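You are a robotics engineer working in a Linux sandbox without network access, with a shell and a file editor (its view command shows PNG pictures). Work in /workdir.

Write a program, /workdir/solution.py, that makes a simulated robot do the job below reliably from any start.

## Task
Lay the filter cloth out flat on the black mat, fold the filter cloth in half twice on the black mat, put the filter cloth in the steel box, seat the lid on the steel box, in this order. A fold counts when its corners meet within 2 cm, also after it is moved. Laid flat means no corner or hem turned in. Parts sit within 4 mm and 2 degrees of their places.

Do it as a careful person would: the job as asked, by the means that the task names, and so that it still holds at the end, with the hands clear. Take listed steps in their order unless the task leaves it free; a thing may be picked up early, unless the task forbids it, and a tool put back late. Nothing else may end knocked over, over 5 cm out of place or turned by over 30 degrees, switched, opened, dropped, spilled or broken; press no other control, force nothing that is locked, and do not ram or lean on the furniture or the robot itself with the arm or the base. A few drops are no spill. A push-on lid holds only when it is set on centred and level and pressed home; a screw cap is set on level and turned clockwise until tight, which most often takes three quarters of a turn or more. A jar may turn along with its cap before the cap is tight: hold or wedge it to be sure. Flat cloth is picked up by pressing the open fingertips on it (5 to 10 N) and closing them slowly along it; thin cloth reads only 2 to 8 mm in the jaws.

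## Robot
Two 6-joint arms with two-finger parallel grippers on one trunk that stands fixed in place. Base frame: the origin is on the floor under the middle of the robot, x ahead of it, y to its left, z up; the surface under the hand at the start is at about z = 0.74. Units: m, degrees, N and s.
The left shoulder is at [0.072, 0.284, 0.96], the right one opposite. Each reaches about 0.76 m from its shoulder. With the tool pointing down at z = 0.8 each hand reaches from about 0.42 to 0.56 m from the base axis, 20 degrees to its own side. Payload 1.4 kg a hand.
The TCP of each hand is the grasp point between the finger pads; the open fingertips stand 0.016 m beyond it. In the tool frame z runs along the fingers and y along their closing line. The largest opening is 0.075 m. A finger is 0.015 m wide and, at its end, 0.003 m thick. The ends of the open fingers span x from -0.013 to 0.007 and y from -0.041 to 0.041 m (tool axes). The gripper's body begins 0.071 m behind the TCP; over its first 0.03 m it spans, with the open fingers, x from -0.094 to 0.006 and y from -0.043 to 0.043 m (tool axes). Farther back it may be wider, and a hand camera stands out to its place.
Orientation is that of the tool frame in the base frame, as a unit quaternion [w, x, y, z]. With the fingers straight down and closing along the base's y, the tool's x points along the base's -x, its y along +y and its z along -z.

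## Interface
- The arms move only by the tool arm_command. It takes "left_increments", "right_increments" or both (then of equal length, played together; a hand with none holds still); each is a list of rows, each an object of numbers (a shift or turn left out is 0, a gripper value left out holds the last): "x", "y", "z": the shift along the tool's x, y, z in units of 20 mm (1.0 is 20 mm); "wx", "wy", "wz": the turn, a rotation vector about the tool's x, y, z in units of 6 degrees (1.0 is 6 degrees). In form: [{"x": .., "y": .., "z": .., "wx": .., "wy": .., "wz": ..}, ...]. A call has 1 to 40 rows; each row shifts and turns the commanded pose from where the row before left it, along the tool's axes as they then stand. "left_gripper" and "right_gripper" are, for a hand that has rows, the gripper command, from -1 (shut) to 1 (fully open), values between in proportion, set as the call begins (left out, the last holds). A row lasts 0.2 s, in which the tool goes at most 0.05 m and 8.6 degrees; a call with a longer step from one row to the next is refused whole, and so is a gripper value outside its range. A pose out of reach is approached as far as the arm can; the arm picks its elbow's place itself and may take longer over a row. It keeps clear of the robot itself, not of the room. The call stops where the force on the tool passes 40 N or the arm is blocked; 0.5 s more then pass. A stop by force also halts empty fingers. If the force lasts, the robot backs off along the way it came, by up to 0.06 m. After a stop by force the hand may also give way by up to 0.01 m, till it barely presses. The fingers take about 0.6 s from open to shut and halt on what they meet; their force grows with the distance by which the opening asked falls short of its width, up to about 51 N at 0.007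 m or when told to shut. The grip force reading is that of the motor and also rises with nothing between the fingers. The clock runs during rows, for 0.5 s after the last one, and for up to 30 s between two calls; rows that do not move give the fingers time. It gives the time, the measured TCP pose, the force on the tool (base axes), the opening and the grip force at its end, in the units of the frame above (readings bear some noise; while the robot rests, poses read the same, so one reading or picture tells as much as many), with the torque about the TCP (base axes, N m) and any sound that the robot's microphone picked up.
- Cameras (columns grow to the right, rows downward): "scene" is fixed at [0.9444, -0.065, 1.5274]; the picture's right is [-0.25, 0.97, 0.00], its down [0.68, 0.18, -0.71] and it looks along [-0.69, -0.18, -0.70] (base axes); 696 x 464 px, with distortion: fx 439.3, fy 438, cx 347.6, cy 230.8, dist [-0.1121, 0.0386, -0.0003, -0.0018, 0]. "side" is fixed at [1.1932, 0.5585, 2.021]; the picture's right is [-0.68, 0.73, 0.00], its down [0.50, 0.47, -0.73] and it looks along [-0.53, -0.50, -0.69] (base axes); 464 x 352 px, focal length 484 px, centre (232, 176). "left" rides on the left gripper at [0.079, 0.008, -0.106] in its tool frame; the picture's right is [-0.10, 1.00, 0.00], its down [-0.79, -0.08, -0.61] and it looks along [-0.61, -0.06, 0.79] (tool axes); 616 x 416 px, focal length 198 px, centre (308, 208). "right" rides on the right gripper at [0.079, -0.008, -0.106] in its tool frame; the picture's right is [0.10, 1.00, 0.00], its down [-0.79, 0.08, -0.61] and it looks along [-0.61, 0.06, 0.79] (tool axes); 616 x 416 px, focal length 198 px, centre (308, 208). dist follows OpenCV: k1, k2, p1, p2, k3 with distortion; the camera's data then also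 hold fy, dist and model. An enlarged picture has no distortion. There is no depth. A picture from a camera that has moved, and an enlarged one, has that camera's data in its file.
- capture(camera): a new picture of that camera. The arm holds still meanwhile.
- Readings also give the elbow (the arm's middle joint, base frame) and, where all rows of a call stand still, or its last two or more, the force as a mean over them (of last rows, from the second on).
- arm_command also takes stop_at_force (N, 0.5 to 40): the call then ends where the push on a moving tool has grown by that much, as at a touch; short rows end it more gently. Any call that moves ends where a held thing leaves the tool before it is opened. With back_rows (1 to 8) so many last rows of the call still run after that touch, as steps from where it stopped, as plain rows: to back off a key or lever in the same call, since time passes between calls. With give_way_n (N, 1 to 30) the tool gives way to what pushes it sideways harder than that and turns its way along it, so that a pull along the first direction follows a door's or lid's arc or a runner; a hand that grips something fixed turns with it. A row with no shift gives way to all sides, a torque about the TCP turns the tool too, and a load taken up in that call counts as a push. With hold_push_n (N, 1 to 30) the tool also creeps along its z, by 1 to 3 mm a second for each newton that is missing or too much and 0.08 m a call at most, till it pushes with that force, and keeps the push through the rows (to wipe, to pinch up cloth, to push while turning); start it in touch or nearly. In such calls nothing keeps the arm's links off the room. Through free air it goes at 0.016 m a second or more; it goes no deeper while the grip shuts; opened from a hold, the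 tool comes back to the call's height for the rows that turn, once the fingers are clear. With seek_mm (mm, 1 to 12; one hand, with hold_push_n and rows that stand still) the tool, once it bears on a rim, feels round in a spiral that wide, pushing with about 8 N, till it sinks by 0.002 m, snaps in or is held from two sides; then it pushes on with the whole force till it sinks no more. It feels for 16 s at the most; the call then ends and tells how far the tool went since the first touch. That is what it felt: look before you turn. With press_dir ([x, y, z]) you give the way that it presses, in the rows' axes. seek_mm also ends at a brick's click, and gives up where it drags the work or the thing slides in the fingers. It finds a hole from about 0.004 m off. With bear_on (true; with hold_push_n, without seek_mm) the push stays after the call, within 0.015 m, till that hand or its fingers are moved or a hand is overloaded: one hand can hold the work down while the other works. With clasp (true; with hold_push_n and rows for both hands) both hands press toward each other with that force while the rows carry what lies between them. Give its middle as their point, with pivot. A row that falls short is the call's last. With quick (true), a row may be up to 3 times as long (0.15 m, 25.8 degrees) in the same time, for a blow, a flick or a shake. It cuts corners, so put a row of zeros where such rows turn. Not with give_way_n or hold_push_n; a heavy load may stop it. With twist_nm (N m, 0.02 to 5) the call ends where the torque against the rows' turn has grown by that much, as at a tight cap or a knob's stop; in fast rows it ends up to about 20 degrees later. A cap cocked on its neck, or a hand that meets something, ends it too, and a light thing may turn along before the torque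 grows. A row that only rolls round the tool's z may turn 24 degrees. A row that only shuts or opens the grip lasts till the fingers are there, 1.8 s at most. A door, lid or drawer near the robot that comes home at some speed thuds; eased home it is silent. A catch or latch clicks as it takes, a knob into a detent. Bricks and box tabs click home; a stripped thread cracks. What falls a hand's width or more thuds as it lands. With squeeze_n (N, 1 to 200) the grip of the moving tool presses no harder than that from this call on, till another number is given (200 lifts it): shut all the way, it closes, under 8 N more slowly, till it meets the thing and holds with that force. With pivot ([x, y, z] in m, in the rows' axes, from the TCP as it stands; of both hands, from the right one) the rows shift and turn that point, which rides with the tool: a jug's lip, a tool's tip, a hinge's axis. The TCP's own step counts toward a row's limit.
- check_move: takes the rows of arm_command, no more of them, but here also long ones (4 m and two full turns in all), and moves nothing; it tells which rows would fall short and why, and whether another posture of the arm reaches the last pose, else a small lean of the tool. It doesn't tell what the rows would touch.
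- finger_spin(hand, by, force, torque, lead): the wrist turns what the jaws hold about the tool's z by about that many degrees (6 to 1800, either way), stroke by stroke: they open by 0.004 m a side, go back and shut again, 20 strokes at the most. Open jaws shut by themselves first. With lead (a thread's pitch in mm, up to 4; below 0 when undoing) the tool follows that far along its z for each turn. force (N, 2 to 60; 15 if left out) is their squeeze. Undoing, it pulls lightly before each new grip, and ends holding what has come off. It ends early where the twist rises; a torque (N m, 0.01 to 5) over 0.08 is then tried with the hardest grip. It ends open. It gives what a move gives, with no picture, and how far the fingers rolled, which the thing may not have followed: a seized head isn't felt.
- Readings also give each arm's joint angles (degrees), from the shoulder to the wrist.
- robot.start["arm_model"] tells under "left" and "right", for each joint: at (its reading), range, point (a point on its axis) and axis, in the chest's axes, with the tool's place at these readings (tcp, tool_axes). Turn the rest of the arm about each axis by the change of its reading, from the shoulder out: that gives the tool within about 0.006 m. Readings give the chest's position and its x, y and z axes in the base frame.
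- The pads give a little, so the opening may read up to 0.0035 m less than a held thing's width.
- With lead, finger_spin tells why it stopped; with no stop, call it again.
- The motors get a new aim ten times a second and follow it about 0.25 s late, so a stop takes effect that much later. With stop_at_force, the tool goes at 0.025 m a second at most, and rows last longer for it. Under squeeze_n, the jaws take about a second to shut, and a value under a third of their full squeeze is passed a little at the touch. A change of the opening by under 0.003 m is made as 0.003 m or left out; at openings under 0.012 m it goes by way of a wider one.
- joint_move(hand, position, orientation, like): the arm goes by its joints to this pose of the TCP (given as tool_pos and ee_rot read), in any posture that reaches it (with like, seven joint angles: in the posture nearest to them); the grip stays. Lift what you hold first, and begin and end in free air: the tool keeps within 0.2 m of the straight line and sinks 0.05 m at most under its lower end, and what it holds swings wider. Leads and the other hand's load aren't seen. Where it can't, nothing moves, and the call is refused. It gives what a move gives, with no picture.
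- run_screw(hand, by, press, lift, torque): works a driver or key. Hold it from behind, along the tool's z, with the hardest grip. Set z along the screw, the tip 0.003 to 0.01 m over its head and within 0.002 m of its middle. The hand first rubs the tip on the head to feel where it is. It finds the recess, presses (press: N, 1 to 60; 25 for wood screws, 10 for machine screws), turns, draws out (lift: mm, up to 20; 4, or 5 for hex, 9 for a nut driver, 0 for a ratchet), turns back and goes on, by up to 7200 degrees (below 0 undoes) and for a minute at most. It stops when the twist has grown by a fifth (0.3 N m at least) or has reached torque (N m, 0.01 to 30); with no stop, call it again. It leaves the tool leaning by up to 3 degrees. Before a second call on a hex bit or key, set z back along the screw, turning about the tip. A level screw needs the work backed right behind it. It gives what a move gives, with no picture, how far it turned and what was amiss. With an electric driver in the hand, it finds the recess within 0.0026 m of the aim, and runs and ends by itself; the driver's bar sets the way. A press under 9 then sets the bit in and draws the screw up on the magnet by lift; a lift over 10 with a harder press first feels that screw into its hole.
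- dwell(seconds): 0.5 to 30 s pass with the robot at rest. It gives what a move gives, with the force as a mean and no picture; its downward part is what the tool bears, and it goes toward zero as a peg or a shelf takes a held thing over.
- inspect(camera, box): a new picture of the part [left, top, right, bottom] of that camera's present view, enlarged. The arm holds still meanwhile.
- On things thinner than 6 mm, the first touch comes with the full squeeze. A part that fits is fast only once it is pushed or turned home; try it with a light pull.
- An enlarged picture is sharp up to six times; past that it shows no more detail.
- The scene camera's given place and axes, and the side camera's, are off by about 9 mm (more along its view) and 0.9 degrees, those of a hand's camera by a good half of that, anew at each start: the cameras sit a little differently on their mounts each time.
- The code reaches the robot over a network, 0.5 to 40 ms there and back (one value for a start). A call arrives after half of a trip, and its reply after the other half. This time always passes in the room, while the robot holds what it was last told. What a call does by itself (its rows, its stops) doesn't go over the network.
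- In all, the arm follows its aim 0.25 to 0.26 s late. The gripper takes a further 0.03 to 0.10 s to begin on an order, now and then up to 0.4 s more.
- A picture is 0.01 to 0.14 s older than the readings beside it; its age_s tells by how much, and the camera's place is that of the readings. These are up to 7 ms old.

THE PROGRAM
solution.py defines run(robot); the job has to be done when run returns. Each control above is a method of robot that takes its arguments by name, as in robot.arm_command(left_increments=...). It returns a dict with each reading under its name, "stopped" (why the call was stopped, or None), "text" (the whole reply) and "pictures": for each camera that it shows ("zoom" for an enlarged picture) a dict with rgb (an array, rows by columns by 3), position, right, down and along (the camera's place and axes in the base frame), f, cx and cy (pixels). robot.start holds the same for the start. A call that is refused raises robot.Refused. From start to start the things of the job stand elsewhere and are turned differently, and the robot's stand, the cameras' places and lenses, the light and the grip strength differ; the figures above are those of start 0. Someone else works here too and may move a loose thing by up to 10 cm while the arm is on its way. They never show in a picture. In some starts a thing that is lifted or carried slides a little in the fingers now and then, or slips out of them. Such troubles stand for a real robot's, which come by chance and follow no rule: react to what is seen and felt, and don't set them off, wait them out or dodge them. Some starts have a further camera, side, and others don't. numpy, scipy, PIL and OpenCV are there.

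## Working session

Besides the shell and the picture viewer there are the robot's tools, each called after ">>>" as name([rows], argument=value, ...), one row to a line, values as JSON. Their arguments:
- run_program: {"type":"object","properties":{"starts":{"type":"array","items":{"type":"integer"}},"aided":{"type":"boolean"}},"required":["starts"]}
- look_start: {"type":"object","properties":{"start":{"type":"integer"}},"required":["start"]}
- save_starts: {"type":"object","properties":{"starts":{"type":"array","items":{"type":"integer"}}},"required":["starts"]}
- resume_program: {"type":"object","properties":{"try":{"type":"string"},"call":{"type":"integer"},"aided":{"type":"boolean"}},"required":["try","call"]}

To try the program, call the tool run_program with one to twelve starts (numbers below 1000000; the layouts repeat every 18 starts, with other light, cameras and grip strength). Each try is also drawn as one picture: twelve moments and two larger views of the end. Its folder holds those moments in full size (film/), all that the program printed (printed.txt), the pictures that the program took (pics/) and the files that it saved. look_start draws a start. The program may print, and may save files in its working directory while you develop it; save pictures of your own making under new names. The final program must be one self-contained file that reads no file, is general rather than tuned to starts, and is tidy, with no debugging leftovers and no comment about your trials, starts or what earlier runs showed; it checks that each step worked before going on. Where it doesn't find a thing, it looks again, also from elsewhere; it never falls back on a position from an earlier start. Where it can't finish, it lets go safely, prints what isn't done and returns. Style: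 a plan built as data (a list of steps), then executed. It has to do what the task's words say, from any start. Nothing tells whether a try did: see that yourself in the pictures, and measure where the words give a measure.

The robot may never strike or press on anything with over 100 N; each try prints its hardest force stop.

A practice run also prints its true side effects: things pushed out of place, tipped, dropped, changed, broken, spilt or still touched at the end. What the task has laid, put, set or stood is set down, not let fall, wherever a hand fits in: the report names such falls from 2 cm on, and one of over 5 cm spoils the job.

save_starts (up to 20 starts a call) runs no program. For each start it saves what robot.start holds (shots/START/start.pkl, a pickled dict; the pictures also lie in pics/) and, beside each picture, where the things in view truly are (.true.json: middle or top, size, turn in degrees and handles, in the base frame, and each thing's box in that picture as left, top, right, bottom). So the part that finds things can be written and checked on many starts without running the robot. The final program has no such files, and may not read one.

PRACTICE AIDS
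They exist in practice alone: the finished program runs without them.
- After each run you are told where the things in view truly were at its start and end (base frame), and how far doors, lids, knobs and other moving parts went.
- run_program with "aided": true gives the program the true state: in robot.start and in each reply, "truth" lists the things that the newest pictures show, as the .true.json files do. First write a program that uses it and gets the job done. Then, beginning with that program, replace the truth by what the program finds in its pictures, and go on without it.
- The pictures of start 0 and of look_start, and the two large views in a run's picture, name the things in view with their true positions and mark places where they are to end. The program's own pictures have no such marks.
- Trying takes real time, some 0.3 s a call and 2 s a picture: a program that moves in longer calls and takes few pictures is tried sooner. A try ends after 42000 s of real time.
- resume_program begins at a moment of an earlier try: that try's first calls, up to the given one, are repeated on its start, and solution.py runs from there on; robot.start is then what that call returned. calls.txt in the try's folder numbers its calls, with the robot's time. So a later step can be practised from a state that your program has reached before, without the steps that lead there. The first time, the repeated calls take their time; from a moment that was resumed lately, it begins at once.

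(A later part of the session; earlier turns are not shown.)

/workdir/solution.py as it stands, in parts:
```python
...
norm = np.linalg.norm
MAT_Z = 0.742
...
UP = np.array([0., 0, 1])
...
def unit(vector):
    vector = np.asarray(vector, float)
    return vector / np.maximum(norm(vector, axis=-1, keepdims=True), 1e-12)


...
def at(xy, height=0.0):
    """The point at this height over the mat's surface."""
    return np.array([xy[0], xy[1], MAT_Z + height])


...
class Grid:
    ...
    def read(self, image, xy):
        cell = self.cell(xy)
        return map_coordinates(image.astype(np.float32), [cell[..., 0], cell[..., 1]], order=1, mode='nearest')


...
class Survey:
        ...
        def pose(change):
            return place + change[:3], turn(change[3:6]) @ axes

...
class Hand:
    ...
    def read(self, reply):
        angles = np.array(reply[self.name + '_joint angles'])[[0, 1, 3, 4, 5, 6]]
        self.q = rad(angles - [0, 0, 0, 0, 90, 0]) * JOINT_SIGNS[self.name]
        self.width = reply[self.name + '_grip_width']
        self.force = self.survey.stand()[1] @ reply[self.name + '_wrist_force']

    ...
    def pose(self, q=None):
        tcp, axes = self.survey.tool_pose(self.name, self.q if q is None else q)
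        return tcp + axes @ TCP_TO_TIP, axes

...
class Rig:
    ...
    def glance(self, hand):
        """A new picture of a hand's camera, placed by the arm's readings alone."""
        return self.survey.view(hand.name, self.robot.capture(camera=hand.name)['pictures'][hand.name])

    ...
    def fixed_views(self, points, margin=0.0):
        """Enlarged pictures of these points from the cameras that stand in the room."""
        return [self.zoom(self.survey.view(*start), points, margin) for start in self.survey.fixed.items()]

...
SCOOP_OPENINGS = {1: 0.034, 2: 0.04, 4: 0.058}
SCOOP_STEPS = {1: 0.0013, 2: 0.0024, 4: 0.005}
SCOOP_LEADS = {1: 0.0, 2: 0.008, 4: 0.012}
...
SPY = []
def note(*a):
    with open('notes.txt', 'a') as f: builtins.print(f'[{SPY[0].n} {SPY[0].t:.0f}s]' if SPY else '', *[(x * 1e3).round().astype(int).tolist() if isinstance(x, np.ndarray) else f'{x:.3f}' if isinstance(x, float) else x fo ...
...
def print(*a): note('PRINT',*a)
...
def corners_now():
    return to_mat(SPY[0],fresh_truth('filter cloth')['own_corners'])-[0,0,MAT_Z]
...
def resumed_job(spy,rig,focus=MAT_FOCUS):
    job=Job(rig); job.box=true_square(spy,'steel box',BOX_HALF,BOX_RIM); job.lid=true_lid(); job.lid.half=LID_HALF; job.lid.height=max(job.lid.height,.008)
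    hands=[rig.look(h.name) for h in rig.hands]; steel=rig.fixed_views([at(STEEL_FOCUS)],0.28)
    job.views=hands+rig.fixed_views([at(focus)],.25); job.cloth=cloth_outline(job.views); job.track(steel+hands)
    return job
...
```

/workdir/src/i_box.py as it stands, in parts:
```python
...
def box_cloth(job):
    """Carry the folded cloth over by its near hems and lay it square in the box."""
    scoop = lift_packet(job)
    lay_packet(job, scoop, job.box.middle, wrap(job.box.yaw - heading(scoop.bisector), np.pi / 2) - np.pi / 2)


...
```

```bash
cd /workdir && cat dev/harness.py; cat dev/an60.py; cat dev/an102.py
```

```text
# ================= dev harness
import pickle, time, base64, zlib, builtins
np.set_printoptions(precision=3, suppress=True, linewidth=200)
def pack(sv):
    d = dict(sv.__dict__); d['fixed'] = {k: {**v, 'rgb': v['rgb'].shape} for k, v in d['fixed'].items()}
    return pickle.dumps(d)
def unpack(b):
    sv = Survey.__new__(Survey); sv.__dict__.update(pickle.loads(b))
    sv.fixed = {k: {**v, 'rgb': np.zeros(v['rgb'], np.uint8)} for k, v in sv.fixed.items()}
    return sv
class Spy:
    def __init__(s, robot, n=0):
        s.robot, s.start, s.Refused, s.n, s.log, s.rig, s.extra, s.truth, s.t = robot, robot.start, robot.Refused, n, [], None, None, robot.start.get('truth'), 0
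        s.states = {}
    def __getattr__(s, name):
        f = getattr(s.robot, name)
        def g(**k):
            if s.rig is not None:
                s.states[s.n] = dict(survey=pack(s.rig.survey), hands=[dict(aim=s.aims[i], goal=h.goal, load=s.loads[i], opening=h.opening) for i, h in enumerate(s.rig.hands)])
            r = f(**k); s.n += 1; s.t = r.get('time_s', s.t)
            if s.rig is not None: s.aims = [h.aim.copy() for h in s.rig.hands]; s.loads = [h.load.copy() for h in s.rig.hands]
            if r.get('truth'): s.truth = r['truth']
            s.log.append(dict(n=s.n, name=name, args=k, reply=dict(r), x=None if s.rig is None else s.rig.survey.x.copy(), aims=getattr(s, 'aims', None)))
            if name == 'arm_command':
                odd = [l for l in r['text'].split('\n') if not l.startswith(('left_', 'right_', 'chest', 'time_s', 'truth', 'stops so far')) and 'joints allow' not in l]
                if odd: note('!!', ' '.join(odd)[:130])
            return r
        return g
    def attach(s, rig):
        s.rig = rig; s.aims = [h.aim.copy() for h in rig.hands]; s.loads = [h.load.copy() for h in rig.hands]
    def thing(s, name):
        return next((t for t in s.truth if t['name'] == name), None)
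    def save(s):
        if s.rig is not None:
            s.states[s.n] = dict(survey=pack(s.rig.survey), hands=[dict(aim=h.aim, goal=h.goal, load=h.load, opening=h.opening) for h in s.rig.hands])
        for e in s.log:
            for p in e['reply'].get('pictures', {}).values():
                if not isinstance(p['rgb'], bytes): p['rgb'] = cv2.imencode('.jpg', p['rgb'][:, :, ::-1], [cv2.IMWRITE_JPEG_QUALITY, 91, cv2.IMWRITE_JPEG_SAMPLING_FACTOR, cv2.IMWRITE_JPEG_SAMPLING_FACTOR_444])[1].tobytes()
        class P(pickle.Pickler):
            def reducer_override(p, o):
                t = o if isinstance(o, type) else type(o)
                return (str, (repr(o),)) if '<locals>' in t.__qualname__ else NotImplemented
        with open('log.pkl', 'wb') as f: P(f).dump(dict(log=s.log, states=s.states, start=s.start, extra=dict(mat=s.mat, more=s.extra)))
def dev_rig(robot):
    if RESUME is None:
        spy = Spy(robot); survey = start_survey(spy); rig = Rig(spy, survey); spy.attach(rig)
        spy.mat = spy.thing('black mat') if spy.truth else None
        return spy, rig, False
    R = pickle.loads(zlib.decompress(base64.b64decode(RESUME)))
    def off(r): return abs(r[2]['time_s'] - robot.start.get('time_s', r[2]['time_s'])) + norm(np.subtract(r[2]['right_tool_pos'], robot.start.get('right_tool_pos', r[2]['right_tool_pos'])))
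    n, st, start = min(R, key=off)
    spy = Spy(robot, n); survey = unpack(st['survey'])
    spy.start = {**start, **{k: v for k, v in robot.start.items()}, 'truth': start['truth']}; spy.mat = start.get('mat'); spy.truth = start['truth']
    rig = Rig(spy, survey)
    for h, d in zip(rig.hands, st['hands']): h.__dict__.update(d)
    spy.attach(rig)
    return spy, rig, True
def to_mat(spy, p):
    m = spy.mat; p = np.array(p, float)
    return (p - [m['top'][0], m['top'][1], 0]) @ about_z(rad(m['yaw'] + 90))
SPY = []
def note(*a):
    with open('notes.txt', 'a') as f: builtins.print(f'[{SPY[0].n} {SPY[0].t:.0f}s]' if SPY else '', *[(x * 1e3).round().astype(int).tolist() if isinstance(x, np.ndarray) else f'{x:.3f}' if isinstance(x, float) else x for x in a], file=f)
def say(spy, *a): note(*a)
def stage(tag, scoops=None, margin=None):
    spy = SPY[0]; rig = spy.rig; n0 = spy.n
    if scoops:
        if margin: rig.fixed_views([s.hand.tip for s in scoops], margin)
        elif spy.truth: [spy.inspect(camera=s.hand.name,box=[238,140,378,234]) for s in scoops]
    T = next((t for e in spy.log[::-1][:(spy.n - n0 if scoops else 7)] for t in e['reply'].get('truth') or [] if t['name'] == 'filter cloth'), None)
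    if T is None: return note('==', tag, *[f'w{s.hand.width * 1e4:.0f}' for s in scoops or []])
    C = to_mat(spy, T['own_corners'])
    if not scoops: return note('==', tag, 'open', T['lies_open'], 'top', T['top_z'], C - [0, 0, MAT_Z], 'D', np.sort([norm(C[i] - C[j]) for i in range(4) for j in range(i)]))
    if margin:
        a, b = [s.hand.tip for s in scoops]; u = unit(np.r_[(a - b)[:2], 0]); F = np.array([np.cross(u, UP), u, UP]).T; m = (a + b) / 2
        L = (C - [m[0], m[1], MAT_Z]) @ F
        return note('  ', tag, 'tips z', np.array([a[2], b[2]]) - MAT_Z, 'span', norm(a - b), 'w', [round(s.hand.width * 1e4) for s in scoops], 'corners(fwd,left,z)', L[np.lexsort((L[:, 0], L[:, 1] < 0))], 'D', np.sort([norm(C[i] - C[j]) for i in range(4) for j in range(i)]))
    out = []
    for s in scoops:
        t, A = s.hand.pose(); k = np.argsort(norm(C - t, axis=1))[:s.layers]
        out += [f'{s.hand.name[0]} w{s.hand.width * 1e4:.0f} z{(t[2] - MAT_Z) * 1e3:.0f} pinch {(s.pinch - s.xy) @ s.inward * 1e3:.0f} tool', (C[k] - t) @ A]
    note('  ', tag, *out)
def run(robot):
    spy, rig, resumed = dev_rig(robot); SPY[:] = [spy]
    try: experiment(spy, rig, resumed)
    except Exception:
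        import traceback; note(traceback.format_exc())
    spy.save()
# corner history in layer order (NB NT FT FB), frame: out along the loose corner's diagonal, lateral (toward robot), z
import sys,re,numpy as np
np.set_printoptions(linewidth=220)
for run in sys.argv[1:]:
    tag=''; order=None; F=None; side=1; drag=''
    for l in open(f'/workdir/runs/{run}/notes.txt'):
        if '####' in l: tag=l.split('#### ')[1].strip(); continue
        m=re.search(r' limp .* hem (-?1)',l)
        if m:
            side=int(m[1]); near=F[:,0]<F[:,0].mean(); bottom=(F[:,1]-F[:,1].mean())*side<0
            order=[int(np.flatnonzero((near==a)&(bottom==b))[0]) for a,b in((1,1),(1,0),(0,0),(0,1))]
            print('##',run,'flat z',F[order,2].astype(int),'nb'+'SW'[order[0]%2],'hem',side,'dD %.0f'%(np.linalg.norm((F[0]-F[2])[:2])-np.linalg.norm((F[1]-F[3])[:2])),l.split('limp')[1].split('hem')[0])
        m=re.search(r'DRAG (\S+)|(pressed|dragged) (\[.*?\])',l)
        if m: drag+=' '+(m[1] or m[3])
        m=re.search(r'LEFT pic(\d+) share (\S+) missed (\w+)',l)
        if m and (m[3]=='True' or float(m[2])>.085): print('     LEFT',m[1],m[2],m[3])
        m=re.search(r'(== area|snap \w+).*?(\[\[.*?\]\])',l)
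        if not m: continue
        kind,C,n=m[1],np.array(eval(m[2]),float),l.split(']')[0][1:]
        if tag.startswith('fold the cloth in half ') and 'again' not in tag and order:
            print(f'  {n:9} F1  {kind[:9]:9} top-bottom (ahead,out,z) near',((C[order[1]]-C[order[0]])*[1,side,1]).astype(int),'far',((C[order[2]]-C[order[3]])*[1,side,1]).astype(int),'z',C[order,2].astype(int),drag if kind[0]=='=' else '')
            if kind[0]=='=': drag=''
        elif order and (tag.startswith('fold the cloth in half again') or tag.startswith('put') or tag.startswith('seat')) and kind[:6] not in('snap e','snap 4'):
            P=C[order]; u=np.array([-1,side])/2**.5; v=np.array([-1,-side])/2**.5; Q=P[:,:2]-P[:,:2].mean(0)
            D=max(np.linalg.norm(a-b) for a in P for b in P); Dxy=max(np.linalg.norm((a-b)[:2]) for a in P for b in P)
            print(f'  {n:9}',{'f':'F2 ','p':'BOX','s':'LID'}[tag[0]],f'{kind:9}','out',(Q@u).round().astype(int),'lat',(Q@v).round().astype(int),'z',P[:,2].astype(int),f'D {D:.0f} xy {Dxy:.0f}')
        if kind[0]=='=': F=C
# packet history: spread of the four tips at each snap
import sys,re,numpy as np
for run in sys.argv[1:]:
    tag=''; order=None; F=None
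    print('##',run)
    for l in open(f'/workdir/runs/{run}/notes.txt'):
        if '####' in l: tag=l.split('#### ')[1].strip(); continue
        m=re.search(r' limp .* hem (-?1)',l)
        if m:
            side=int(m[1]); near=F[:,0]<F[:,0].mean(); bottom=(F[:,1]-F[:,1].mean())*side<0
            order=[int(np.flatnonzero((near==a)&(bottom==b))[0]) for a,b in((1,1),(1,0),(0,0),(0,1))]
        if tag.startswith('put') and 'swept' in l: print('   ',l.strip())
        m=re.search(r'(== area|snap \w+).*?(\[\[.*?\]\])',l)
        if not m: continue
        kind,C,n=m[1],np.array(eval(m[2]),float),l.split(']')[0][1:]
        if order and (tag.startswith('fold the cloth in half again') and kind[0]=='=' or tag.startswith('put')):
            P=C[order]; Q=P-P.mean(0); pic=re.search(r'pic(\d+)',l)
            a=45 if kind=='snap laid' or tag.startswith('put second') and kind[0]=='=' else 135
            u=np.array([np.cos(np.radians(a)),np.sin(np.radians(a)),0]); v=np.cross([0,0,1],u)
            D=max(np.linalg.norm(a-b) for a in P for b in P); Dxy=max(np.linalg.norm((a-b)[:2]) for a in P for b in P)
            print(f'  {n:9} {tag[:10]:10} {kind:12}',pic[0] if pic else '      ','out',(Q@u).round().astype(int),'lat',(Q@v).round().astype(int),'z',P[:,2].astype(int),f'D {D:.0f} xy {Dxy:.0f}',re.search(r' w \[.*',l)[0] if pic else '')
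        if kind[0]=='=': F=C
```

```bash
cd /workdir && python3 dev/an60.py $(ls runs|grep ^039) | grep -v ' F1 ' | cut -c1-150
```

```text
## 039_start127 flat z [1 2 1 2] nbW hem 1 dD -2  False False 
  372 393s  F2  == area   out [ 5  3 -5 -3] lat [ 3 -6  2  1] z [ 3  2 17 12] D 19 xy 11
  389 417s  BOX snap 0    out [-1 -3  1  3] lat [ 3 -3 -4  4] z [271 271 283 286] D 18 xy 9
  400 428s  BOX == area   out [-8  2  4  1] lat [ 3 -2 -1  0] z [ 3  3 13 13] D 16 xy 13
  443 465s  LID == area   out [-8  2  4  1] lat [ 3 -2 -1  0] z [ 3  3 13 13] D 16 xy 13
## 039_start128 flat z [12  3  1  1] nbW hem 1 dD 7  False False 
  350 416s  F2  == area   out [-12   6   8  -1] lat [ 3  1  1 -5] z [1 1 2 9] D 20 xy 20
     LEFT 363 0.09 False
  367 440s  BOX snap 0    out [ 0 -2  0  2] lat [ 4  0  1 -5] z [265 277 280 289] D 26 xy 9
  378 451s  BOX == area   out [-10   4   5   2] lat [  5   6  -1 -10] z [3 4 3 9] D 20 xy 19
  419 486s  LID == area   out [-10   4   5   2] lat [  5   6  -1 -10] z [3 4 3 9] D 20 xy 19
## 039_start129 flat z [11  1  1  2] nbW hem 1 dD 6  False False 
     LEFT 400 0.09 False
  416 484s  F2  == area   out [-6  8  0 -1] lat [-1 -8  8  2] z [ 1  3 21 21] D 25 xy 18
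     LEFT 429 0.09 False
  433 508s  BOX snap 0    out [-3 -5  5  3] lat [-1 -6  3  4] z [268 279 308 309] D 42 xy 13
  444 520s  BOX == area   out [-26   1  13  12] lat [-8 -9  8  8] z [ 6  7  8 10] D 42 xy 42
  490 559s  LID == area   out [-26   1  13  11] lat [ -7 -10   8   9] z [ 5  6  9 10] D 43 xy 43
  543 605s  LID == area   out [-26   1  13  11] lat [-7 -9  8  8] z [ 5  6  9 10] D 43 xy 43
## 039_start130 flat z [1 1 1 1] nbW hem 1 dD 8  False False 
  209 242s  F2  == area   out [ 1  3  0 -4] lat [ 3 -6  5 -2] z [ 1  2 11 10] D 15 xy 12
     LEFT 222 0.30 True
  232 266s  BOX == area   out [-24   1  11  12] lat [ 5 -4  5 -7] z [ 3  1  8 12] D 39 xy 38
## 039_start130 flat z [9 1 9 6] nbW hem 1 dD 8  False False 
## 039_start131 flat z [5 1 5 1] nbW hem -1 dD 13  True True 
     LEFT 202 0.10 False
  218 244s  F2  == area   out [ 0 -4  6 -2] lat [ 0  1  2 -3] z [3 4 4 9] D 10 xy 10
  235 268s  BOX snap 0    out [-2  0 -2  4] lat [-1  0  1 -1] z [272 279 269 285] D 17 xy 6
  246 279s  BOX == area   out [-4  1  3  1] lat [-2  8 -2 -4] z [3 9 4 8] D 13 xy 12
  290 315s  LID == area   out [-4  1  3  1] lat [-2  8 -2 -4] z [3 9 4 8] D 13 xy 12
## 039_start132 flat z [12  1  9 11] nbW hem -1 dD 12  True True 
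     LEFT 407 0.14 True
  417 450s  F2  == area   out [ 111  114  -92 -133] lat [ 106   88 -102  -92] z [1 1 1 1] D 314 xy 314
## 039_start132 flat z [ 1 11  3  6] nbW hem -1 dD 4  True True 
     LEFT 717 0.10 False
  733 804s  F2  == area   out [ -4 -10   5   9] lat [ -4 -13  15   2] z [ 6  8  9 10] D 31 xy 31
## 039_start134 flat z [1 9 1 7] nbW hem 1 dD 5  False False 
  298 326s  F2  == area   out [ 2  0 -2  1] lat [ 2 -2  0  0] z [ 7  6 11 16] D 10 xy 4
     LEFT 311 0.30 True
  321 351s  BOX == area   out [-7 -4 -3 14] lat [ 10   3  -2 -11] z [ 8  6 10 13] D 30 xy 30
## 039_start135 flat z [ 1  3  1 14] nbW hem -1 dD -4  True True 
  242 284s  F2  == area   out [ 4  7 -6 -5] lat [-3 -3  2  4] z [ 2  4 14  7] D 17 xy 14
     LEFT 255 0.16 False
  259 308s  BOX snap 0    out [-3 -1  1  3] lat [-5 -5  8  2] z [280 285 291 300] D 22 xy 14
  270 319s  BOX == area   out [ 2 -3  1  1] lat [ 5 -4  1 -2] z [ 3  8 15 16] D 14 xy 10
  313 356s  LID == area   out [ 2 -3  1  1] lat [ 5 -4  1 -2] z [ 3  8 15 16] D 14 xy 10
  368 402s  LID == area   out [ 1 -3  1  1] lat [ 5 -5  1 -1] z [ 3  8 15 16] D 14 xy 11
  421 445s  LID == area   out [ 2 -3  0  1] lat [ 5 -5  1 -1] z [ 3  8 15 16] D 14 xy 11
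  477 491s  LID == area   out [ 2 -3  0  1] lat [ 5 -5  1 -1] z [ 3  8 15 16] D 14 xy 11
  532 535s  LID == area   out [ 2 -3  1  1] lat [ 5 -4  1 -2] z [ 3  8 15 16] D 14 xy 10
  585 579s  LID == area   out [ 2 -3  1  1] lat [ 5 -4  1 -2] z [ 3  8 15 16] D 14 xy 10
## 039_start137 flat z [1 4 1 1] nbW hem -1 dD 2  True True 
  277 325s  F2  == area   out [ 0 -1  0  1] lat [-4 -7  8  3] z [ 1  3 12 11] D 17 xy 14
     LEFT 293 0.12 False
  297 353s  BOX snap 0    out [-3 -1  1  2] lat [-4 -6  7  4] z [264 270 275 280] D 18 xy 14
  308 365s  BOX == area   out [-7 -5  3  9] lat [-2 -9  7  3] z [3 3 8 4] D 19 xy 18
  354 403s  LID == area   out [-8 -4  4  8] lat [-2 -8  8  3] z [3 3 8 4] D 19 xy 18
## 039_start139 flat z [ 7 10  1  0] nbW hem -1 dD 7  True True 
  304 345s  F2  == area   out [ 2  8 -8 -2] lat [-1 -4  1  4] z [ 1  6  8 11] D 17 xy 17
     LEFT 317 0.12 False
  321 370s  BOX snap 0    out [-5 -4 -1 10] lat [ 2 -4  7 -5] z [270 274 280 309] D 43 xy 17
  332 381s  BOX == area   out [-19   1   3  15] lat [  0 -10   4   7] z [ 3  3 12 10] D 36 xy 35
  376 419s  LID == area   out [-19   1   3  16] lat [  0 -10   4   6] z [ 3  3 12 10] D 36 xy 35
## 039_start140 flat z [10  4  7  1] nbW hem -1 dD -38  True True 
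  393 461s  F2  == area   out [ 0  1  3 -4] lat [ 1  0  1 -1] z [1 2 4 7] D 8 xy 7
     LEFT 406 0.11 False
  410 486s  BOX snap 0    out [-1  0  1  1] lat [ 0  0 -1  2] z [263 266 268 268] D 6 xy 3
  421 497s  BOX == area   out [-11   2   0   9] lat [-4  0  2  2] z [6 5 3 3] D 22 xy 21
  465 534s  LID == area   out [-11   2   0  10] lat [-4  0  1  2] z [6 5 3 3] D 22 xy 21
## 039_start142 flat z [13  2  1  1] nbW hem 1 dD 2  False False 
  372 385s  F2  == area   out [ 4  6 -5 -5] lat [ 2  0 -5  3] z [ 5  7 13  9] D 14 xy 13
  389 409s  BOX snap 0    out [-4 -1  1  3] lat [ 5  2 -9  2] z [277 284 291 304] D 28 xy 14
  400 421s  BOX == area   out [-5  4 -2  3] lat [ 8  4 -7 -4] z [ 4  9 13 15] D 18 xy 15
  445 461s  LID == area   out [-5  4 -2  3] lat [ 8  4 -7 -4] z [ 4  9 13 15] D 18 xy 15
  499 509s  LID == area   out [-5  4 -1  3] lat [ 7  4 -7 -4] z [ 4  9 13 15] D 18 xy 15
  554 555s  LID == area   out [-5  4 -1  3] lat [ 7  4 -7 -4] z [ 4  9 13 15] D 18 xy 15
  609 602s  LID == area   out [-6  4 -1  3] lat [ 8  4 -7 -4] z [ 4  9 13 15] D 19 xy 16
```

```bash
cd /workdir && cat dev/xs.py dev/xc.py dev/xl.py | head -90; grep -n "put the cloth" -A14 runs/039_start134/notes.txt | cut -c1-260
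```

```text
REC=[]; RNG=[np.random.default_rng(0)]
def stage_fold(tag,scoops):
    rig=SPY[0].rig; snap(rig,tag,np.mean([s.hand.tip for s in scoops],0)*[1,1,0]+[0,0,MAT_Z+.03],.2,[s.hand for s in scoops])
def vary(s,**k):
    for a,v in k.items(): setattr(s,a,v[RNG[0].integers(len(v))] if isinstance(v,tuple) else v)
    s.aim_at(s.xy); return s
def stage_scoop(tag,scoops):
    spy=SPY[0]
    for s in scoops:
        if isinstance(s,LinePinch): continue
        if tag=='down':
            s.rec=dict(kind=getattr(s,'name',type(s).__name__),hand=s.hand.name,**{k:getattr(s,k) for k in 'xy bisector inward layers opening step lead slide press narrowest tilt facing swing middle pinch'.split()}); REC.append(s.rec); spy.extra=REC
        d=s.rec[tag]=dict(pose=s.hand.pose(),w=s.hand.width,F=s.hand.force.copy(),q=s.hand.q.copy(),n=spy.n)
        if tag!='ready' and (s.layers>1 or tag!='shut'):
            spy.inspect(camera=s.hand.name,box=[218,120,398,242]); d['pic']=spy.n
            if spy.truth: d['C']=to_mat(spy,fresh_truth('filter cloth')['own_corners'])
            if tag in('held','high') and 'C' in d:
                t,A=d['pose']; k=np.argsort(norm(d['C']-t,axis=1))[:s.layers]; r=s.rec
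                note(f"   {tag} {r['kind']} {s.hand.name[0]} sw{np.degrees(s.swing):.0f} op{s.opening*1e3:.0f} st{s.step*1e3:.1f} ld{s.lead*1e3:.0f} sl{s.slide} | w{s.hand.width*1e4:.0f} z{(t[2]-MAT_Z)*1e3:.0f} pinch {(s.pinch-s.xy)@s.inward*1e3:.0f} tool",(d['C'][k]-t)@A)
def caught(s):
    d=s.rec.get('high') or s.rec['held']; t,A=d['pose']; k=np.argsort(norm(d['C']-t,axis=1))[:s.layers]; L=(d['C'][k]-t)@A
    return (d['C'][k][:,2]>t[2]-.006).all() and (np.abs(L[:,1])<.007).all()
def undo(rig,scoops):
    home={s:s.pinch-((s.pinch-s.xy)@s.inward-.015)*s.inward for s in scoops}
    rig.line({s.hand:[s.pose(.004,home[s],1)] for s in scoops},speed=.06)
    rig.grip({s.hand:.016 for s in scoops})
    rig.line({s.hand:[s.pose(.005,home[s]-.024*s.inward),s.pose(.04,home[s]-.024*s.inward)] for s in scoops},speed=.08)
def flat_truth(job):
    t=fresh_truth('filter cloth'); C=to_mat(SPY[0],t['own_corners']); D=np.sort([norm(C[i]-C[j]) for i in range(4) for j in range(i)])
    note('flaw',float(flaw(job.cloth,job.site)))
    return t['lies_open']>=.97 and D[0]>.3 and job.cloth.quad(job.site.ahead) is not None
def attempt(job,name,act,focus,look=True):
    note('####',name,1); ok=True
    try: act(job)
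    except (Failed,job.rig.robot.Refused) as e: print(f'{name}: {e}'); ok=False
    if look or not ok: free_hands(job); job.look(focus)
    return ok
def corners_now():
    return to_mat(SPY[0],fresh_truth('filter cloth')['own_corners'])-[0,0,MAT_Z]
def snap(rig,tag,point,margin=.12,hands=()):
    n=SPY[0].n+1; rig.fixed_views([point],margin)
    for h in hands: rig.glance(h)
    C=corners_now(); note('  snap',tag,f'pic{n}',C,'D',np.sort([norm(C[i]-C[j]) for i in range(4) for j in range(i)]),'tips',*[h.tip-[0,0,MAT_Z] for h in rig.hands],'w',[round(h.width*1e4) for h in rig.hands])
def resumed_job(spy,rig,focus=MAT_FOCUS):
    job=Job(rig); job.box=true_square(spy,'steel box',BOX_HALF,BOX_RIM); job.lid=true_lid(); job.lid.half=LID_HALF; job.lid.height=max(job.lid.height,.008)
    hands=[rig.look(h.name) for h in rig.hands]; steel=rig.fixed_views([at(STEEL_FOCUS)],0.28)
    job.views=hands+rig.fixed_views([at(focus)],.25); job.cloth=cloth_outline(job.views); job.track(steel+hands)
    return job
LIDS=np.array([[0.263, -0.644], [0.659, -0.388], [0.683, -0.403], [0.705, -0.352], [0.706, -0.343], [0.647, -0.348], [0.618, -0.231], [0.623, -0.29], [0.678, -0.251], [0.73, -0.211], [0.639, -0.254], [0.581, -0.254], [0.667, -0.355], [0.643, -0.302], [0.608, -0.395], [0.644, -0.39], [0.686, -0.363], [0.642, -0.254]])
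def layout(spy):
    t=spy.thing('steel lid'); return int(norm(LIDS-t['centre'][:2],axis=1).argmin())
def last_truth(spy,name):
    return next((t for e in spy.log[::-1] for t in e['reply'].get('truth') or [] if t['name']==name),None) or next(t for t in spy.start['truth'] if t['name']==name)
def true_square(spy,name,half=.103,height=.048):
    t=last_truth(spy,name); return Square(to_mat(spy,t['centre']),rad(t['yaw']-spy.mat['yaw']),half,height)
VARIANT=dict(wide=.03,long=.035,fill=.8,swing=0)
def fresh_truth(name):
    spy=SPY[0]
    for cam in (None,'scene','left','right'):
        if cam: spy.capture(camera=cam)
        for e in spy.log[::-1]:
            if e['name'] not in('capture','inspect'): break
            t=next((t for t in e['reply'].get('truth') or [] if t['name']==name),None)
            if t: return t
    return last_truth(spy,name)
def dq(s,T): return 'None' if s is None else f'{((s.middle-T.middle)*1e3).round(1)} {np.degrees(wrap(s.yaw-T.yaw,np.pi/2)):.1f}d z{(s.height-T.height)*1e3:.1f} sl{np.degrees(s.slope).round(1)}'
def true_lid():
    spy=SPY[0]; t=fresh_truth('steel lid'); s=Square(to_mat(spy,t['centre']),rad(t['yaw']-spy.mat['yaw']),.105,t['centre'][2]-.801+.0515); s.t=t; return s
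def stage_lid(tag,a,b=None,aim=None):
    spy=SPY[0]
    if not spy.truth: return note('  ',tag,a.middle,None if b is None else dq(b,a))
    T=true_lid(); B=true_square(spy,'steel box'); B.height=.0515
    note('  ',tag,'| true-box',dq(T,B).split(' sl')[0],'tilt',T.t['tilt'],'| thought',dq(a,T),*(['| aim',aim-B.middle,'box',B.middle] if aim is not None else ['| seen',dq(b,T)]))
def stage_box(tag,b):
    if SPY[0].truth: note('  ',tag,dq(b,true_square(SPY[0],'steel box')))
    else: note('  ',tag,b and b.middle)
def stage_things(job):
    spy=SPY[0]
    if not spy.truth: return note('   things',job.lid.middle,job.lid.height,job.box.middle)
    L=true_lid(); B=true_square(spy,'steel box')
    if max(norm(job.lid.middle-L.middle),norm(job.box.middle-B.middle),abs(job.lid.height-L.height))>.003 or not job.lid.half: note('   THINGS lid',dq(job.lid,L),job.lid.half,'box',dq(job.box,B))
def print(*a): note('PRINT',*a)
116:[298 326s] #### put the cloth in the box 1
117-[303 335s]  miss [1, -6]
118-[303 335s] press r [-202.   91.] in -43 face 47 tilt 4 z0 off 1,-6 F9 step 5.0 |
119-[306 340s]   swept w37 lag 5 z2.2
120-[309 341s]    held Scoop r sw0 op58 st5.0 ld12 sl0.85 | w37 z8 pinch 47 tool [[-2, 0, -1], [3, 0, -8], [-1, 15, -9], [0, 1, -32]]
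121-[311 343s]    LEFT pic311 share 0.30 missed True tool [[-1, 0, -1], [3, 0, -8], [0, 0, -32], [11, 58, 47]] z [69, 75, 99, 10]
122:[314 348s] PRINT put the cloth in the box: a layer was left behind
123-[321 351s] == area 0.0244 open 0.260 top 0.765 [[-186, 78, 6], [-183, 82, 10], [-189, 101, 13], [-189, 71, 8]] D [6, 8, 13, 20, 24, 30]
124-[321 351s] boxed [0, 0, 0, 0] [0, 0, 0, 0]
125-[321 351s] #### spread the cloth out 5
126-[326 361s]  miss [3, 1]
127-[326 361s] press l [-48. -77.] in 132 face -138 tilt 0 z0 off 3,1 F9 step 1.3 |
128-[329 365s]   swept w24 lag 2 z0.8
129-[331 366s]    held Scoop l sw0 op34 st1.3 ld0 sl0.85 | w24 z13 pinch 26 tool [[-5, -173, 23]]
130-[342 388s] == area 0.0179 open 0.190 top 0.775 [[0, 90, 9], [-2, 99, 2], [-36, 70, 1], [20, 155, 13]] D [12, 42, 45, 61, 68, 102]
131-[342 388s] #### spread the cloth out 6
132-[347 398s]  miss [0, 1]
133-[347 398s] press l [-125.   63.] in 57 face -33 tilt 0 z-1 off 0,1 F7 step 1.3 |
134-[350 401s]   swept w24 lag 2 z-0.5
135-[352 402s]    held Scoop l sw0 op34 st1.3 ld0 sl0.85 | w24 z17 pinch 26 tool [[-77, 27, 17]]
136-[363 419s] == area 0.0234 open 0.290 top 0.774 [[96, -26, 1], [-129, 91, 12], [-105, 91, 6], [53, -53, 1]] D [25, 51, 214, 232, 233, 254]
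--
314:[865 852s] LEFT UNDONE ['lay its corners flat', 'turn the cloth the right way', 'fold the cloth in half', 'fold the cloth in half again', 'put the cloth in the box', 'seat the lid on the box']
```

```bash
cd /workdir && for r in 127 128 129 130 131 134 135 137 139 140 142; do echo "## $r"; grep "put the cloth in the box 1" -A6 runs/039_start$r/notes.txt | grep -E "press|swept|held|LEFT" | cut -c1-200; done; cat dev/sh2.py
```

```text
## 127
[377 402s] press r [-137.  156.] in -41 face 49 tilt 0 z1 off 1,-3 F7 step 5.0 |
[380 407s]   swept w45 lag -1 z1.6
[383 408s]    held Scoop r sw0 op58 st5.0 ld12 sl0.85 | w45 z10 pinch 53 tool [[2, 1, -4], [7, 2, -5], [1, 1, -18], [9, 1, -21]]
[385 410s]    LEFT pic385 share 0.07 missed False tool [[2, 0, -5], [8, 2, -5], [1, 1, -18], [9, 1, -21]] z [64, 64, 77, 80]
## 128
[355 425s] press r [-219.  143.] in -44 face 46 tilt 0 z-1 off -1,1 F5 step 5.0 |
[358 430s]   swept w43 lag -0 z1.9
[361 431s]    held Scoop r sw0 op58 st5.0 ld12 sl0.85 | w42 z10 pinch 52 tool [[-4, 1, -5], [-3, 1, -8], [-1, 8, 4], [-8, 1, -18]]
[363 433s]    LEFT pic363 share 0.09 missed False tool [[-3, 2, -4], [-2, 2, -8], [1, 7, 6], [-8, 1, -19]] z [63, 67, 52, 77]
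## 129
[421 493s] press r [-224.  140.] in -40 face 50 tilt 0 z-1 off -1,5 F10 step 5.0 |
[424 498s]   swept w40 lag 5 z0.4
[427 499s]    held Scoop r sw0 op58 st5.0 ld12 sl0.85 | w40 z15 pinch 47 tool [[1, 1, -1], [7, 6, 6], [10, 1, -32], [11, -2, -33]]
[429 501s]    LEFT pic429 share 0.09 missed False tool [[1, 1, -2], [6, 6, 6], [9, 1, -33], [11, -2, -33]] z [62, 54, 93, 94]
## 130
[214 251s] press r [-229.  147.] in -41 face 49 tilt 0 z-1 off -1,-2 F7 step 5.0 |
[217 255s]   swept w32 lag -1 z1.7
[220 256s]    held Scoop r sw0 op58 st5.0 ld12 sl0.85 | w32 z9 pinch 53 tool [[-10, 2, -6], [-4, 10, -9], [2, 1, -16], [-7, 0, -26]]
[222 258s]    LEFT pic222 share 0.30 missed True tool [[-10, 2, -6], [1, 2, -16], [-7, 1, -26], [-1, 53, 42]] z [70, 80, 90, 13]
## 131
[223 253s] press r [-203.  -58.] in 49 face -41 tilt 0 z-0 off -4,-1 F9 step 5.0 |
[226 258s]   swept w42 lag -3 z5.4
[229 259s]    held Scoop r sw0 op58 st5.0 ld12 sl0.85 | w42 z15 pinch 55 tool [[1, -3, -6], [0, -2, -9], [0, -1, -16], [0, -3, -23]]
[231 261s]    LEFT pic231 share 0.06 missed False tool [[-1, -2, -4], [-2, -1, -6], [-1, -1, -14], [-3, -2, -22]] z [64, 66, 74, 81]
## 134
[303 335s] press r [-202.   91.] in -43 face 47 tilt 4 z0 off 1,-6 F9 step 5.0 |
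[306 340s]   swept w37 lag 5 z2.2
[309 341s]    held Scoop r sw0 op58 st5.0 ld12 sl0.85 | w37 z8 pinch 47 tool [[-2, 0, -1], [3, 0, -8], [-1, 15, -9], [0, 1, -32]]
[311 343s]    LEFT pic311 share 0.30 missed True tool [[-1, 0, -1], [3, 0, -8], [0, 0, -32], [11, 58, 47]] z [69, 75, 99, 10]
## 135
[247 294s] press r [-224.  -56.] in 39 face -51 tilt 0 z-2 off -5,0 F7 step 5.0 |
[250 298s]   swept w38 lag -1 z6.7
[253 299s]    held Scoop r sw0 op58 st5.0 ld12 sl0.85 | w38 z13 pinch 53 tool [[-2, -2, -10], [-2, -2, -16], [11, -2, -22], [5, 0, -31]]
[255 301s]    LEFT pic255 share 0.16 missed False tool [[-1, -2, -9], [-1, -1, -14], [12, -1, -21], [6, 1, -29]] z [70, 75, 82, 90]
## 137
[285 338s] press r [-142.  -55.] in 43 face -47 tilt 0 z-1 off -5,-0 F8 step 5.0 |
[288 343s]   swept w35 lag 2 z3.3
[291 344s]    held Scoop r sw0 op58 st5.0 ld12 sl0.85 | w35 z14 pinch 50 tool [[-9, -1, -1], [3, -1, -12], [-11, -1, -6], [-1, 0, -17]]
[293 346s]    LEFT pic293 share 0.12 missed False tool [[-10, 1, -1], [2, 0, -11], [-12, 0, -6], [-1, 0, -16]] z [62, 72, 67, 77]
## 139
[309 355s] press r [-195.  -52.] in 44 face -46 tilt 0 z-1 off -6,-2 F9 step 5.0 |
[312 360s]   swept w42 lag 3 z3.0
[315 361s]    held Scoop r sw0 op58 st5.0 ld12 sl0.85 | w42 z16 pinch 49 tool [[6, -1, -5], [13, -2, 0], [17, -3, -12], [5, -2, -43]]
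[317 363s]    LEFT pic317 share 0.12 missed False tool [[4, -1, -4], [10, -1, 0], [14, -2, -11], [2, 2, -42]] z [63, 59, 70, 101]
## 140
[398 471s] press r [-137.    2.] in 39 face -51 tilt 0 z-0 off -5,-2 F11 step 5.0 |
[401 475s]   swept w56 lag -1 z3.0
[404 476s]    held Scoop r sw0 op58 st5.0 ld12 sl0.85 | w56 z12 pinch 53 tool [[3, -2, -1], [3, -3, -4], [3, -3, -5], [6, -4, -6]]
[406 479s]    LEFT pic406 share 0.11 missed False tool [[2, -2, -1], [1, -2, -4], [1, -2, -5], [5, -3, -5]] z [61, 64, 65, 65]
## 142
[377 395s] press r [-220.  138.] in -45 face 45 tilt 0 z-1 off 0,-6 F7 step 5.0 |
[380 400s]   swept w41 lag 4 z1.6
[383 401s]    held Scoop r sw0 op58 st5.0 ld12 sl0.85 | w41 z10 pinch 48 tool [[-9, 1, -6], [-11, 1, -13], [-21, 1, -19], [-11, -2, -33]]
[385 403s]    LEFT pic385 share 0.06 missed False tool [[-9, 2, -5], [-11, 2, -13], [-21, 2, -19], [-11, -1, -32]] z [66, 73, 79, 93]
# sh2.py cols w run:n,a-b ... raw pictures from several runs (non-picture calls are skipped)
exec(open('/workdir/dev/load.py').read())
cols,w=int(sys.argv[1]),int(sys.argv[2]); ims=[]; L={}
for a in sys.argv[3:]:
    run,ns=a.split(':'); G=L.setdefault(run,Log(run))
    for n in [k for p in ns.split(',') for k in range(int(p.split('-')[0]),int(p.split('-')[-1])+1)]:
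        if not G.by[n]['reply'].get('pictures'): continue
        p=next(iter(G.by[n]['reply']['pictures'].values())); im=cv2.imdecode(np.frombuffer(p['rgb'],np.uint8),1)[:,:,::-1].copy()
        im=cv2.resize(im,(w,int(w*im.shape[0]/im.shape[1])),interpolation=cv2.INTER_AREA)[:int(w*.7)]
        cv2.putText(im,f"{run[4:]} {n} {G.by[n]['args']['camera']}",(4,16),0,.55,(0,255,255),2); ims.append(im)
sheet(ims,cols)
```

```bash
cd /workdir && python3 dev/sh2.py 3 400 039_start129:422,425,427 039_start139:310,313,315 039_start135:248,251,253 039_start130:215,218,220
```

```text
(no output)
```

View /workdir/dev/t.png

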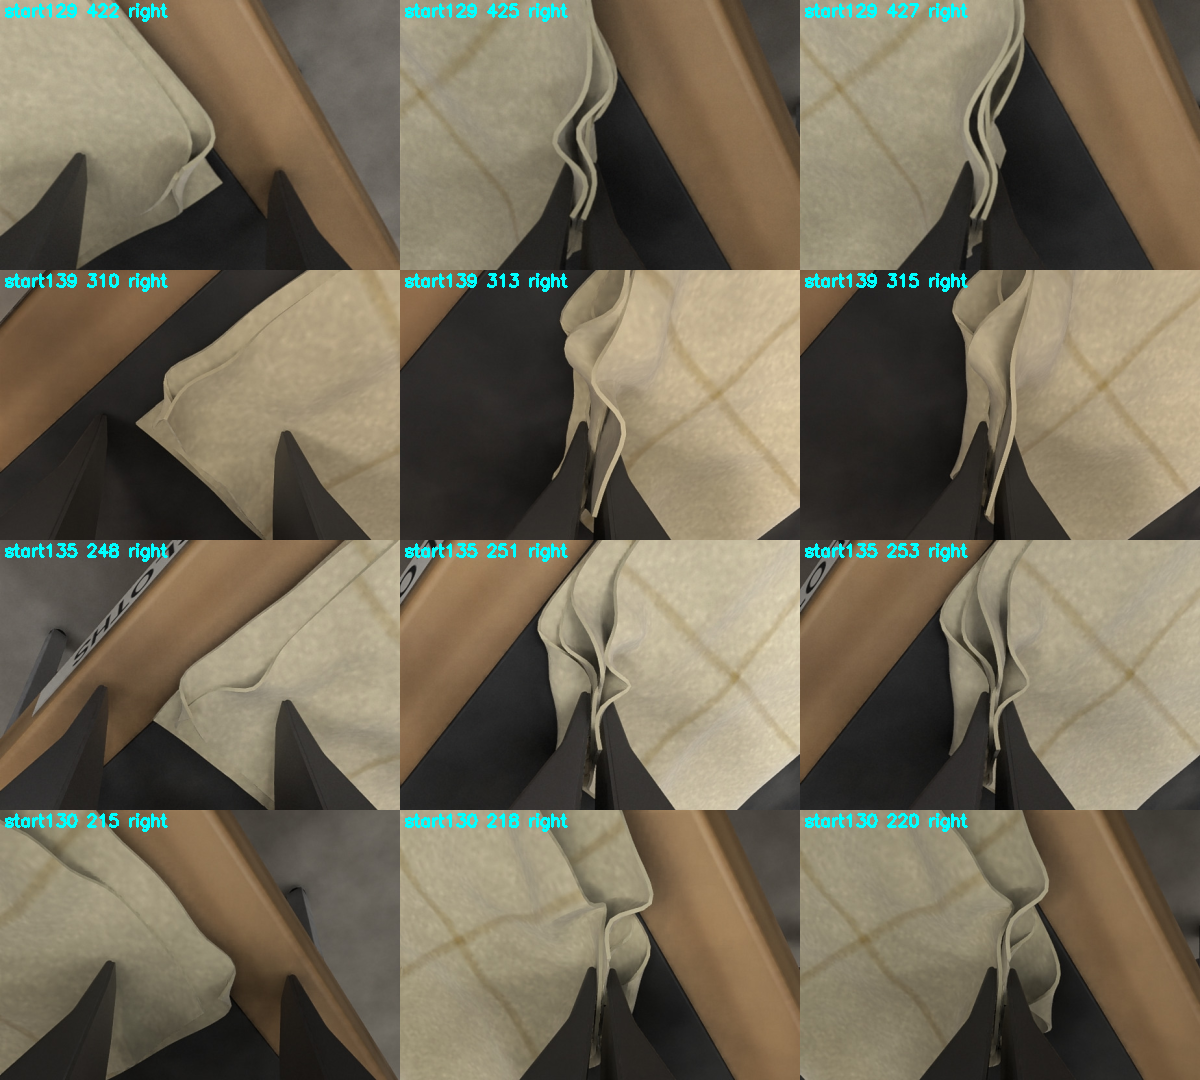

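```bash
cd /workdir && cp dev/src_039/i_box.py src/i_box.py && cat > dev/x27.py <<'EOF'
exec_hooks=None
def stage_left(s,off):
    n=SPY[0].n; C=corners_now(); t=s.hand.tip-[0,0,MAT_Z]; k=np.argsort(norm(C-t,axis=1))[:s.layers]
    missed=bool((C[k][:,2]<.025).any()); note('   LEFT',f'pic{n} share {off:.2f} missed {missed} tool',(C[ORDER]-t)@s.hand.pose()[1])
def stage_fold(tag,scoops): pass
def spread_now(tag,u):
    P=corners_now()[ORDER]; Q=P-P.mean(0); u=np.r_[u,0]; v=np.cross(UP,u)
    note('RESULT',tag,'out',Q@u,'lat',Q@v,'z',P[:,2],f'D {max(norm(a-b) for a in P for b in P)*1e3:.0f} xy {max(norm((a-b)[:2]) for a in P for b in P)*1e3:.0f}')
ORDER=None
def experiment(spy,rig,resumed):
    global ORDER
    hem,ORDER=STATES[spy.n]
    job=resumed_job(spy,rig); job.hem_side=hem
    note('VARIANT',V); spread_now('F2',unit(np.array([-1.,hem])))
    SCOOP_OPENINGS[4],SCOOP_STEPS[4],SCOOP_LEADS[4]=V['op'],V['st'],V['ld']
    for k in ('margin','press','narrowest'):
        if k in V: setattr(Scoop,k,V[k])
    try: box_cloth(job)
    except Failed as e: return note('RESULT',e)
    rig.glance(rig.right); c=corners_now().mean(0)[:2]
    spread_now('BOX',unit(np.sign(c-job.box.middle))); rig.fixed_views([at(job.box.middle)],.12)
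EOF
cat > dev/order.py <<'EOF'
import sys,re,numpy as np
def order_of(run,upto):
    F=None; out=None
    for l in open(f'/workdir/runs/{run}/notes.txt'):
        m=re.match(r'\[(\d+) ',l)
        if m and int(m[1])>upto: break
        m=re.search(r' limp .* hem (-?1)',l)
        if m:
            side=int(m[1]); near=F[:,0]<F[:,0].mean(); bottom=(F[:,1]-F[:,1].mean())*side<0
            out=side,[int(np.flatnonzero((near==a)&(bottom==b))[0]) for a,b in((1,1),(1,0),(0,0),(0,1))]
        m=re.search(r'(== area).*?(\[\[.*?\]\])',l)
        if m: F=np.array(eval(m[2]),float)
    return out
EOF
cat > dev/tr.py <<'EOF'
# tr.py template run call "dict(...)" : show the last result, build the next trial
import sys,subprocess,glob,os
sys.path.insert(0,'/workdir/dev'); from order import order_of
last=max(glob.glob('/workdir/runs/*/notes.txt'),key=os.path.getmtime)
if 'VARIANT' in open(last).read():
    print(last.split('/')[-2]); print(''.join(l[:230].rstrip('\n')+'\n' for l in open(last) if any(k in l for k in('VARIANT','RESULT','press ','swept','LEFT','Error','line ','!!','XX'))))
if len(sys.argv)>1:
    t,run,n,V=sys.argv[1:5]
    open('/workdir/dev/xt.py','w').write(open(f'/workdir/dev/{t}.py').read()+f'\nSTATES={{{n}:{order_of(run,int(n))}}}\nV={V}\n')
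    subprocess.run(['python3','/workdir/dev/build.py','/workdir/dev/xt.py',run,n],check=True)
EOF
python3 dev/tr.py x27 039_start139 304 "dict(op=.038,st=.005,ld=.012)"; tail -3 solution.py | cut -c1-200
```

```text
STATES={304:(-1, [3, 0, 1, 2])}
V=dict(op=.038,st=.005,ld=.012)
```

>>> resume_program(try="039_start139", call=304, aided=true)

```text
start 139: the program ran to its end; ended at 369 s after 23 calls; force stops 0; side effects: none; picture: runs/042_start139/film.png
truly, at the start (base frame, m): filter cloth middle [0.429, 0.252, 0.758], its own corners [[0.464, 0.34, 0.743], [0.502, 0.197, 0.741], [0.467, 0.133, 0.743], [0.354, 0.272, 0.741]], 25% lying open; black mat top [0.48, -0.02, 0.742], turned -90.0 degrees; cloth box top [0.38, -0.337, 0.744], turned -90.0 degrees; steel lid middle [0.643, -0.302, 0.758], turned -8.0 degrees; steel box middle [0.38, -0.337, 0.765], turned -90.0 degrees
truly, at the end (base frame, m): filter cloth middle [0.354, 0.006, 0.746], its own corners [[0.284, -0.065, 0.747], [0.278, -0.057, 0.752], [0.272, -0.066, 0.765], [0.284, -0.059, 0.743]], 27% lying open; black mat top [0.48, -0.02, 0.742], turned -90.0 degrees; cloth box top [0.38, -0.337, 0.744], turned -90.0 degrees; steel lid middle [0.643, -0.302, 0.758], turned -8.0 degrees; steel box middle [0.38, -0.337, 0.765], turned -90.0 degrees
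```

```bash
cd /workdir; cat runs/042_start139/notes.txt | cut -c1-220
```

```text
[311 0s] VARIANT {'op': 0.038, 'st': 0.005, 'ld': 0.012}
[311 0s] RESULT F2 out [2, 8, -8, -2] lat [1, 4, -1, -4] z [1, 6, 8, 11] D 17 xy 17
[316 356s]  miss [-6, 0]
[316 356s] press r [-203.  -48.] in 43 face -47 tilt 0 z-1 off -6,0 F13 step 5.0 |
[319 360s]   swept w27 lag 2 z1.9
[322 361s]    held Scoop r sw0 op38 st5.0 ld12 sl0.85 | w27 z16 pinch 30 tool [[7, 0, -2], [0, 0, -15], [-2, -24, -2], [3, -25, 7]]
[324 364s]    LEFT pic324 share 0.33 missed True tool [[2, -60, 49], [-3, -62, 40], [5, 1, -2], [-2, 1, -14]]
[327 369s] RESULT a layer was left behind
```

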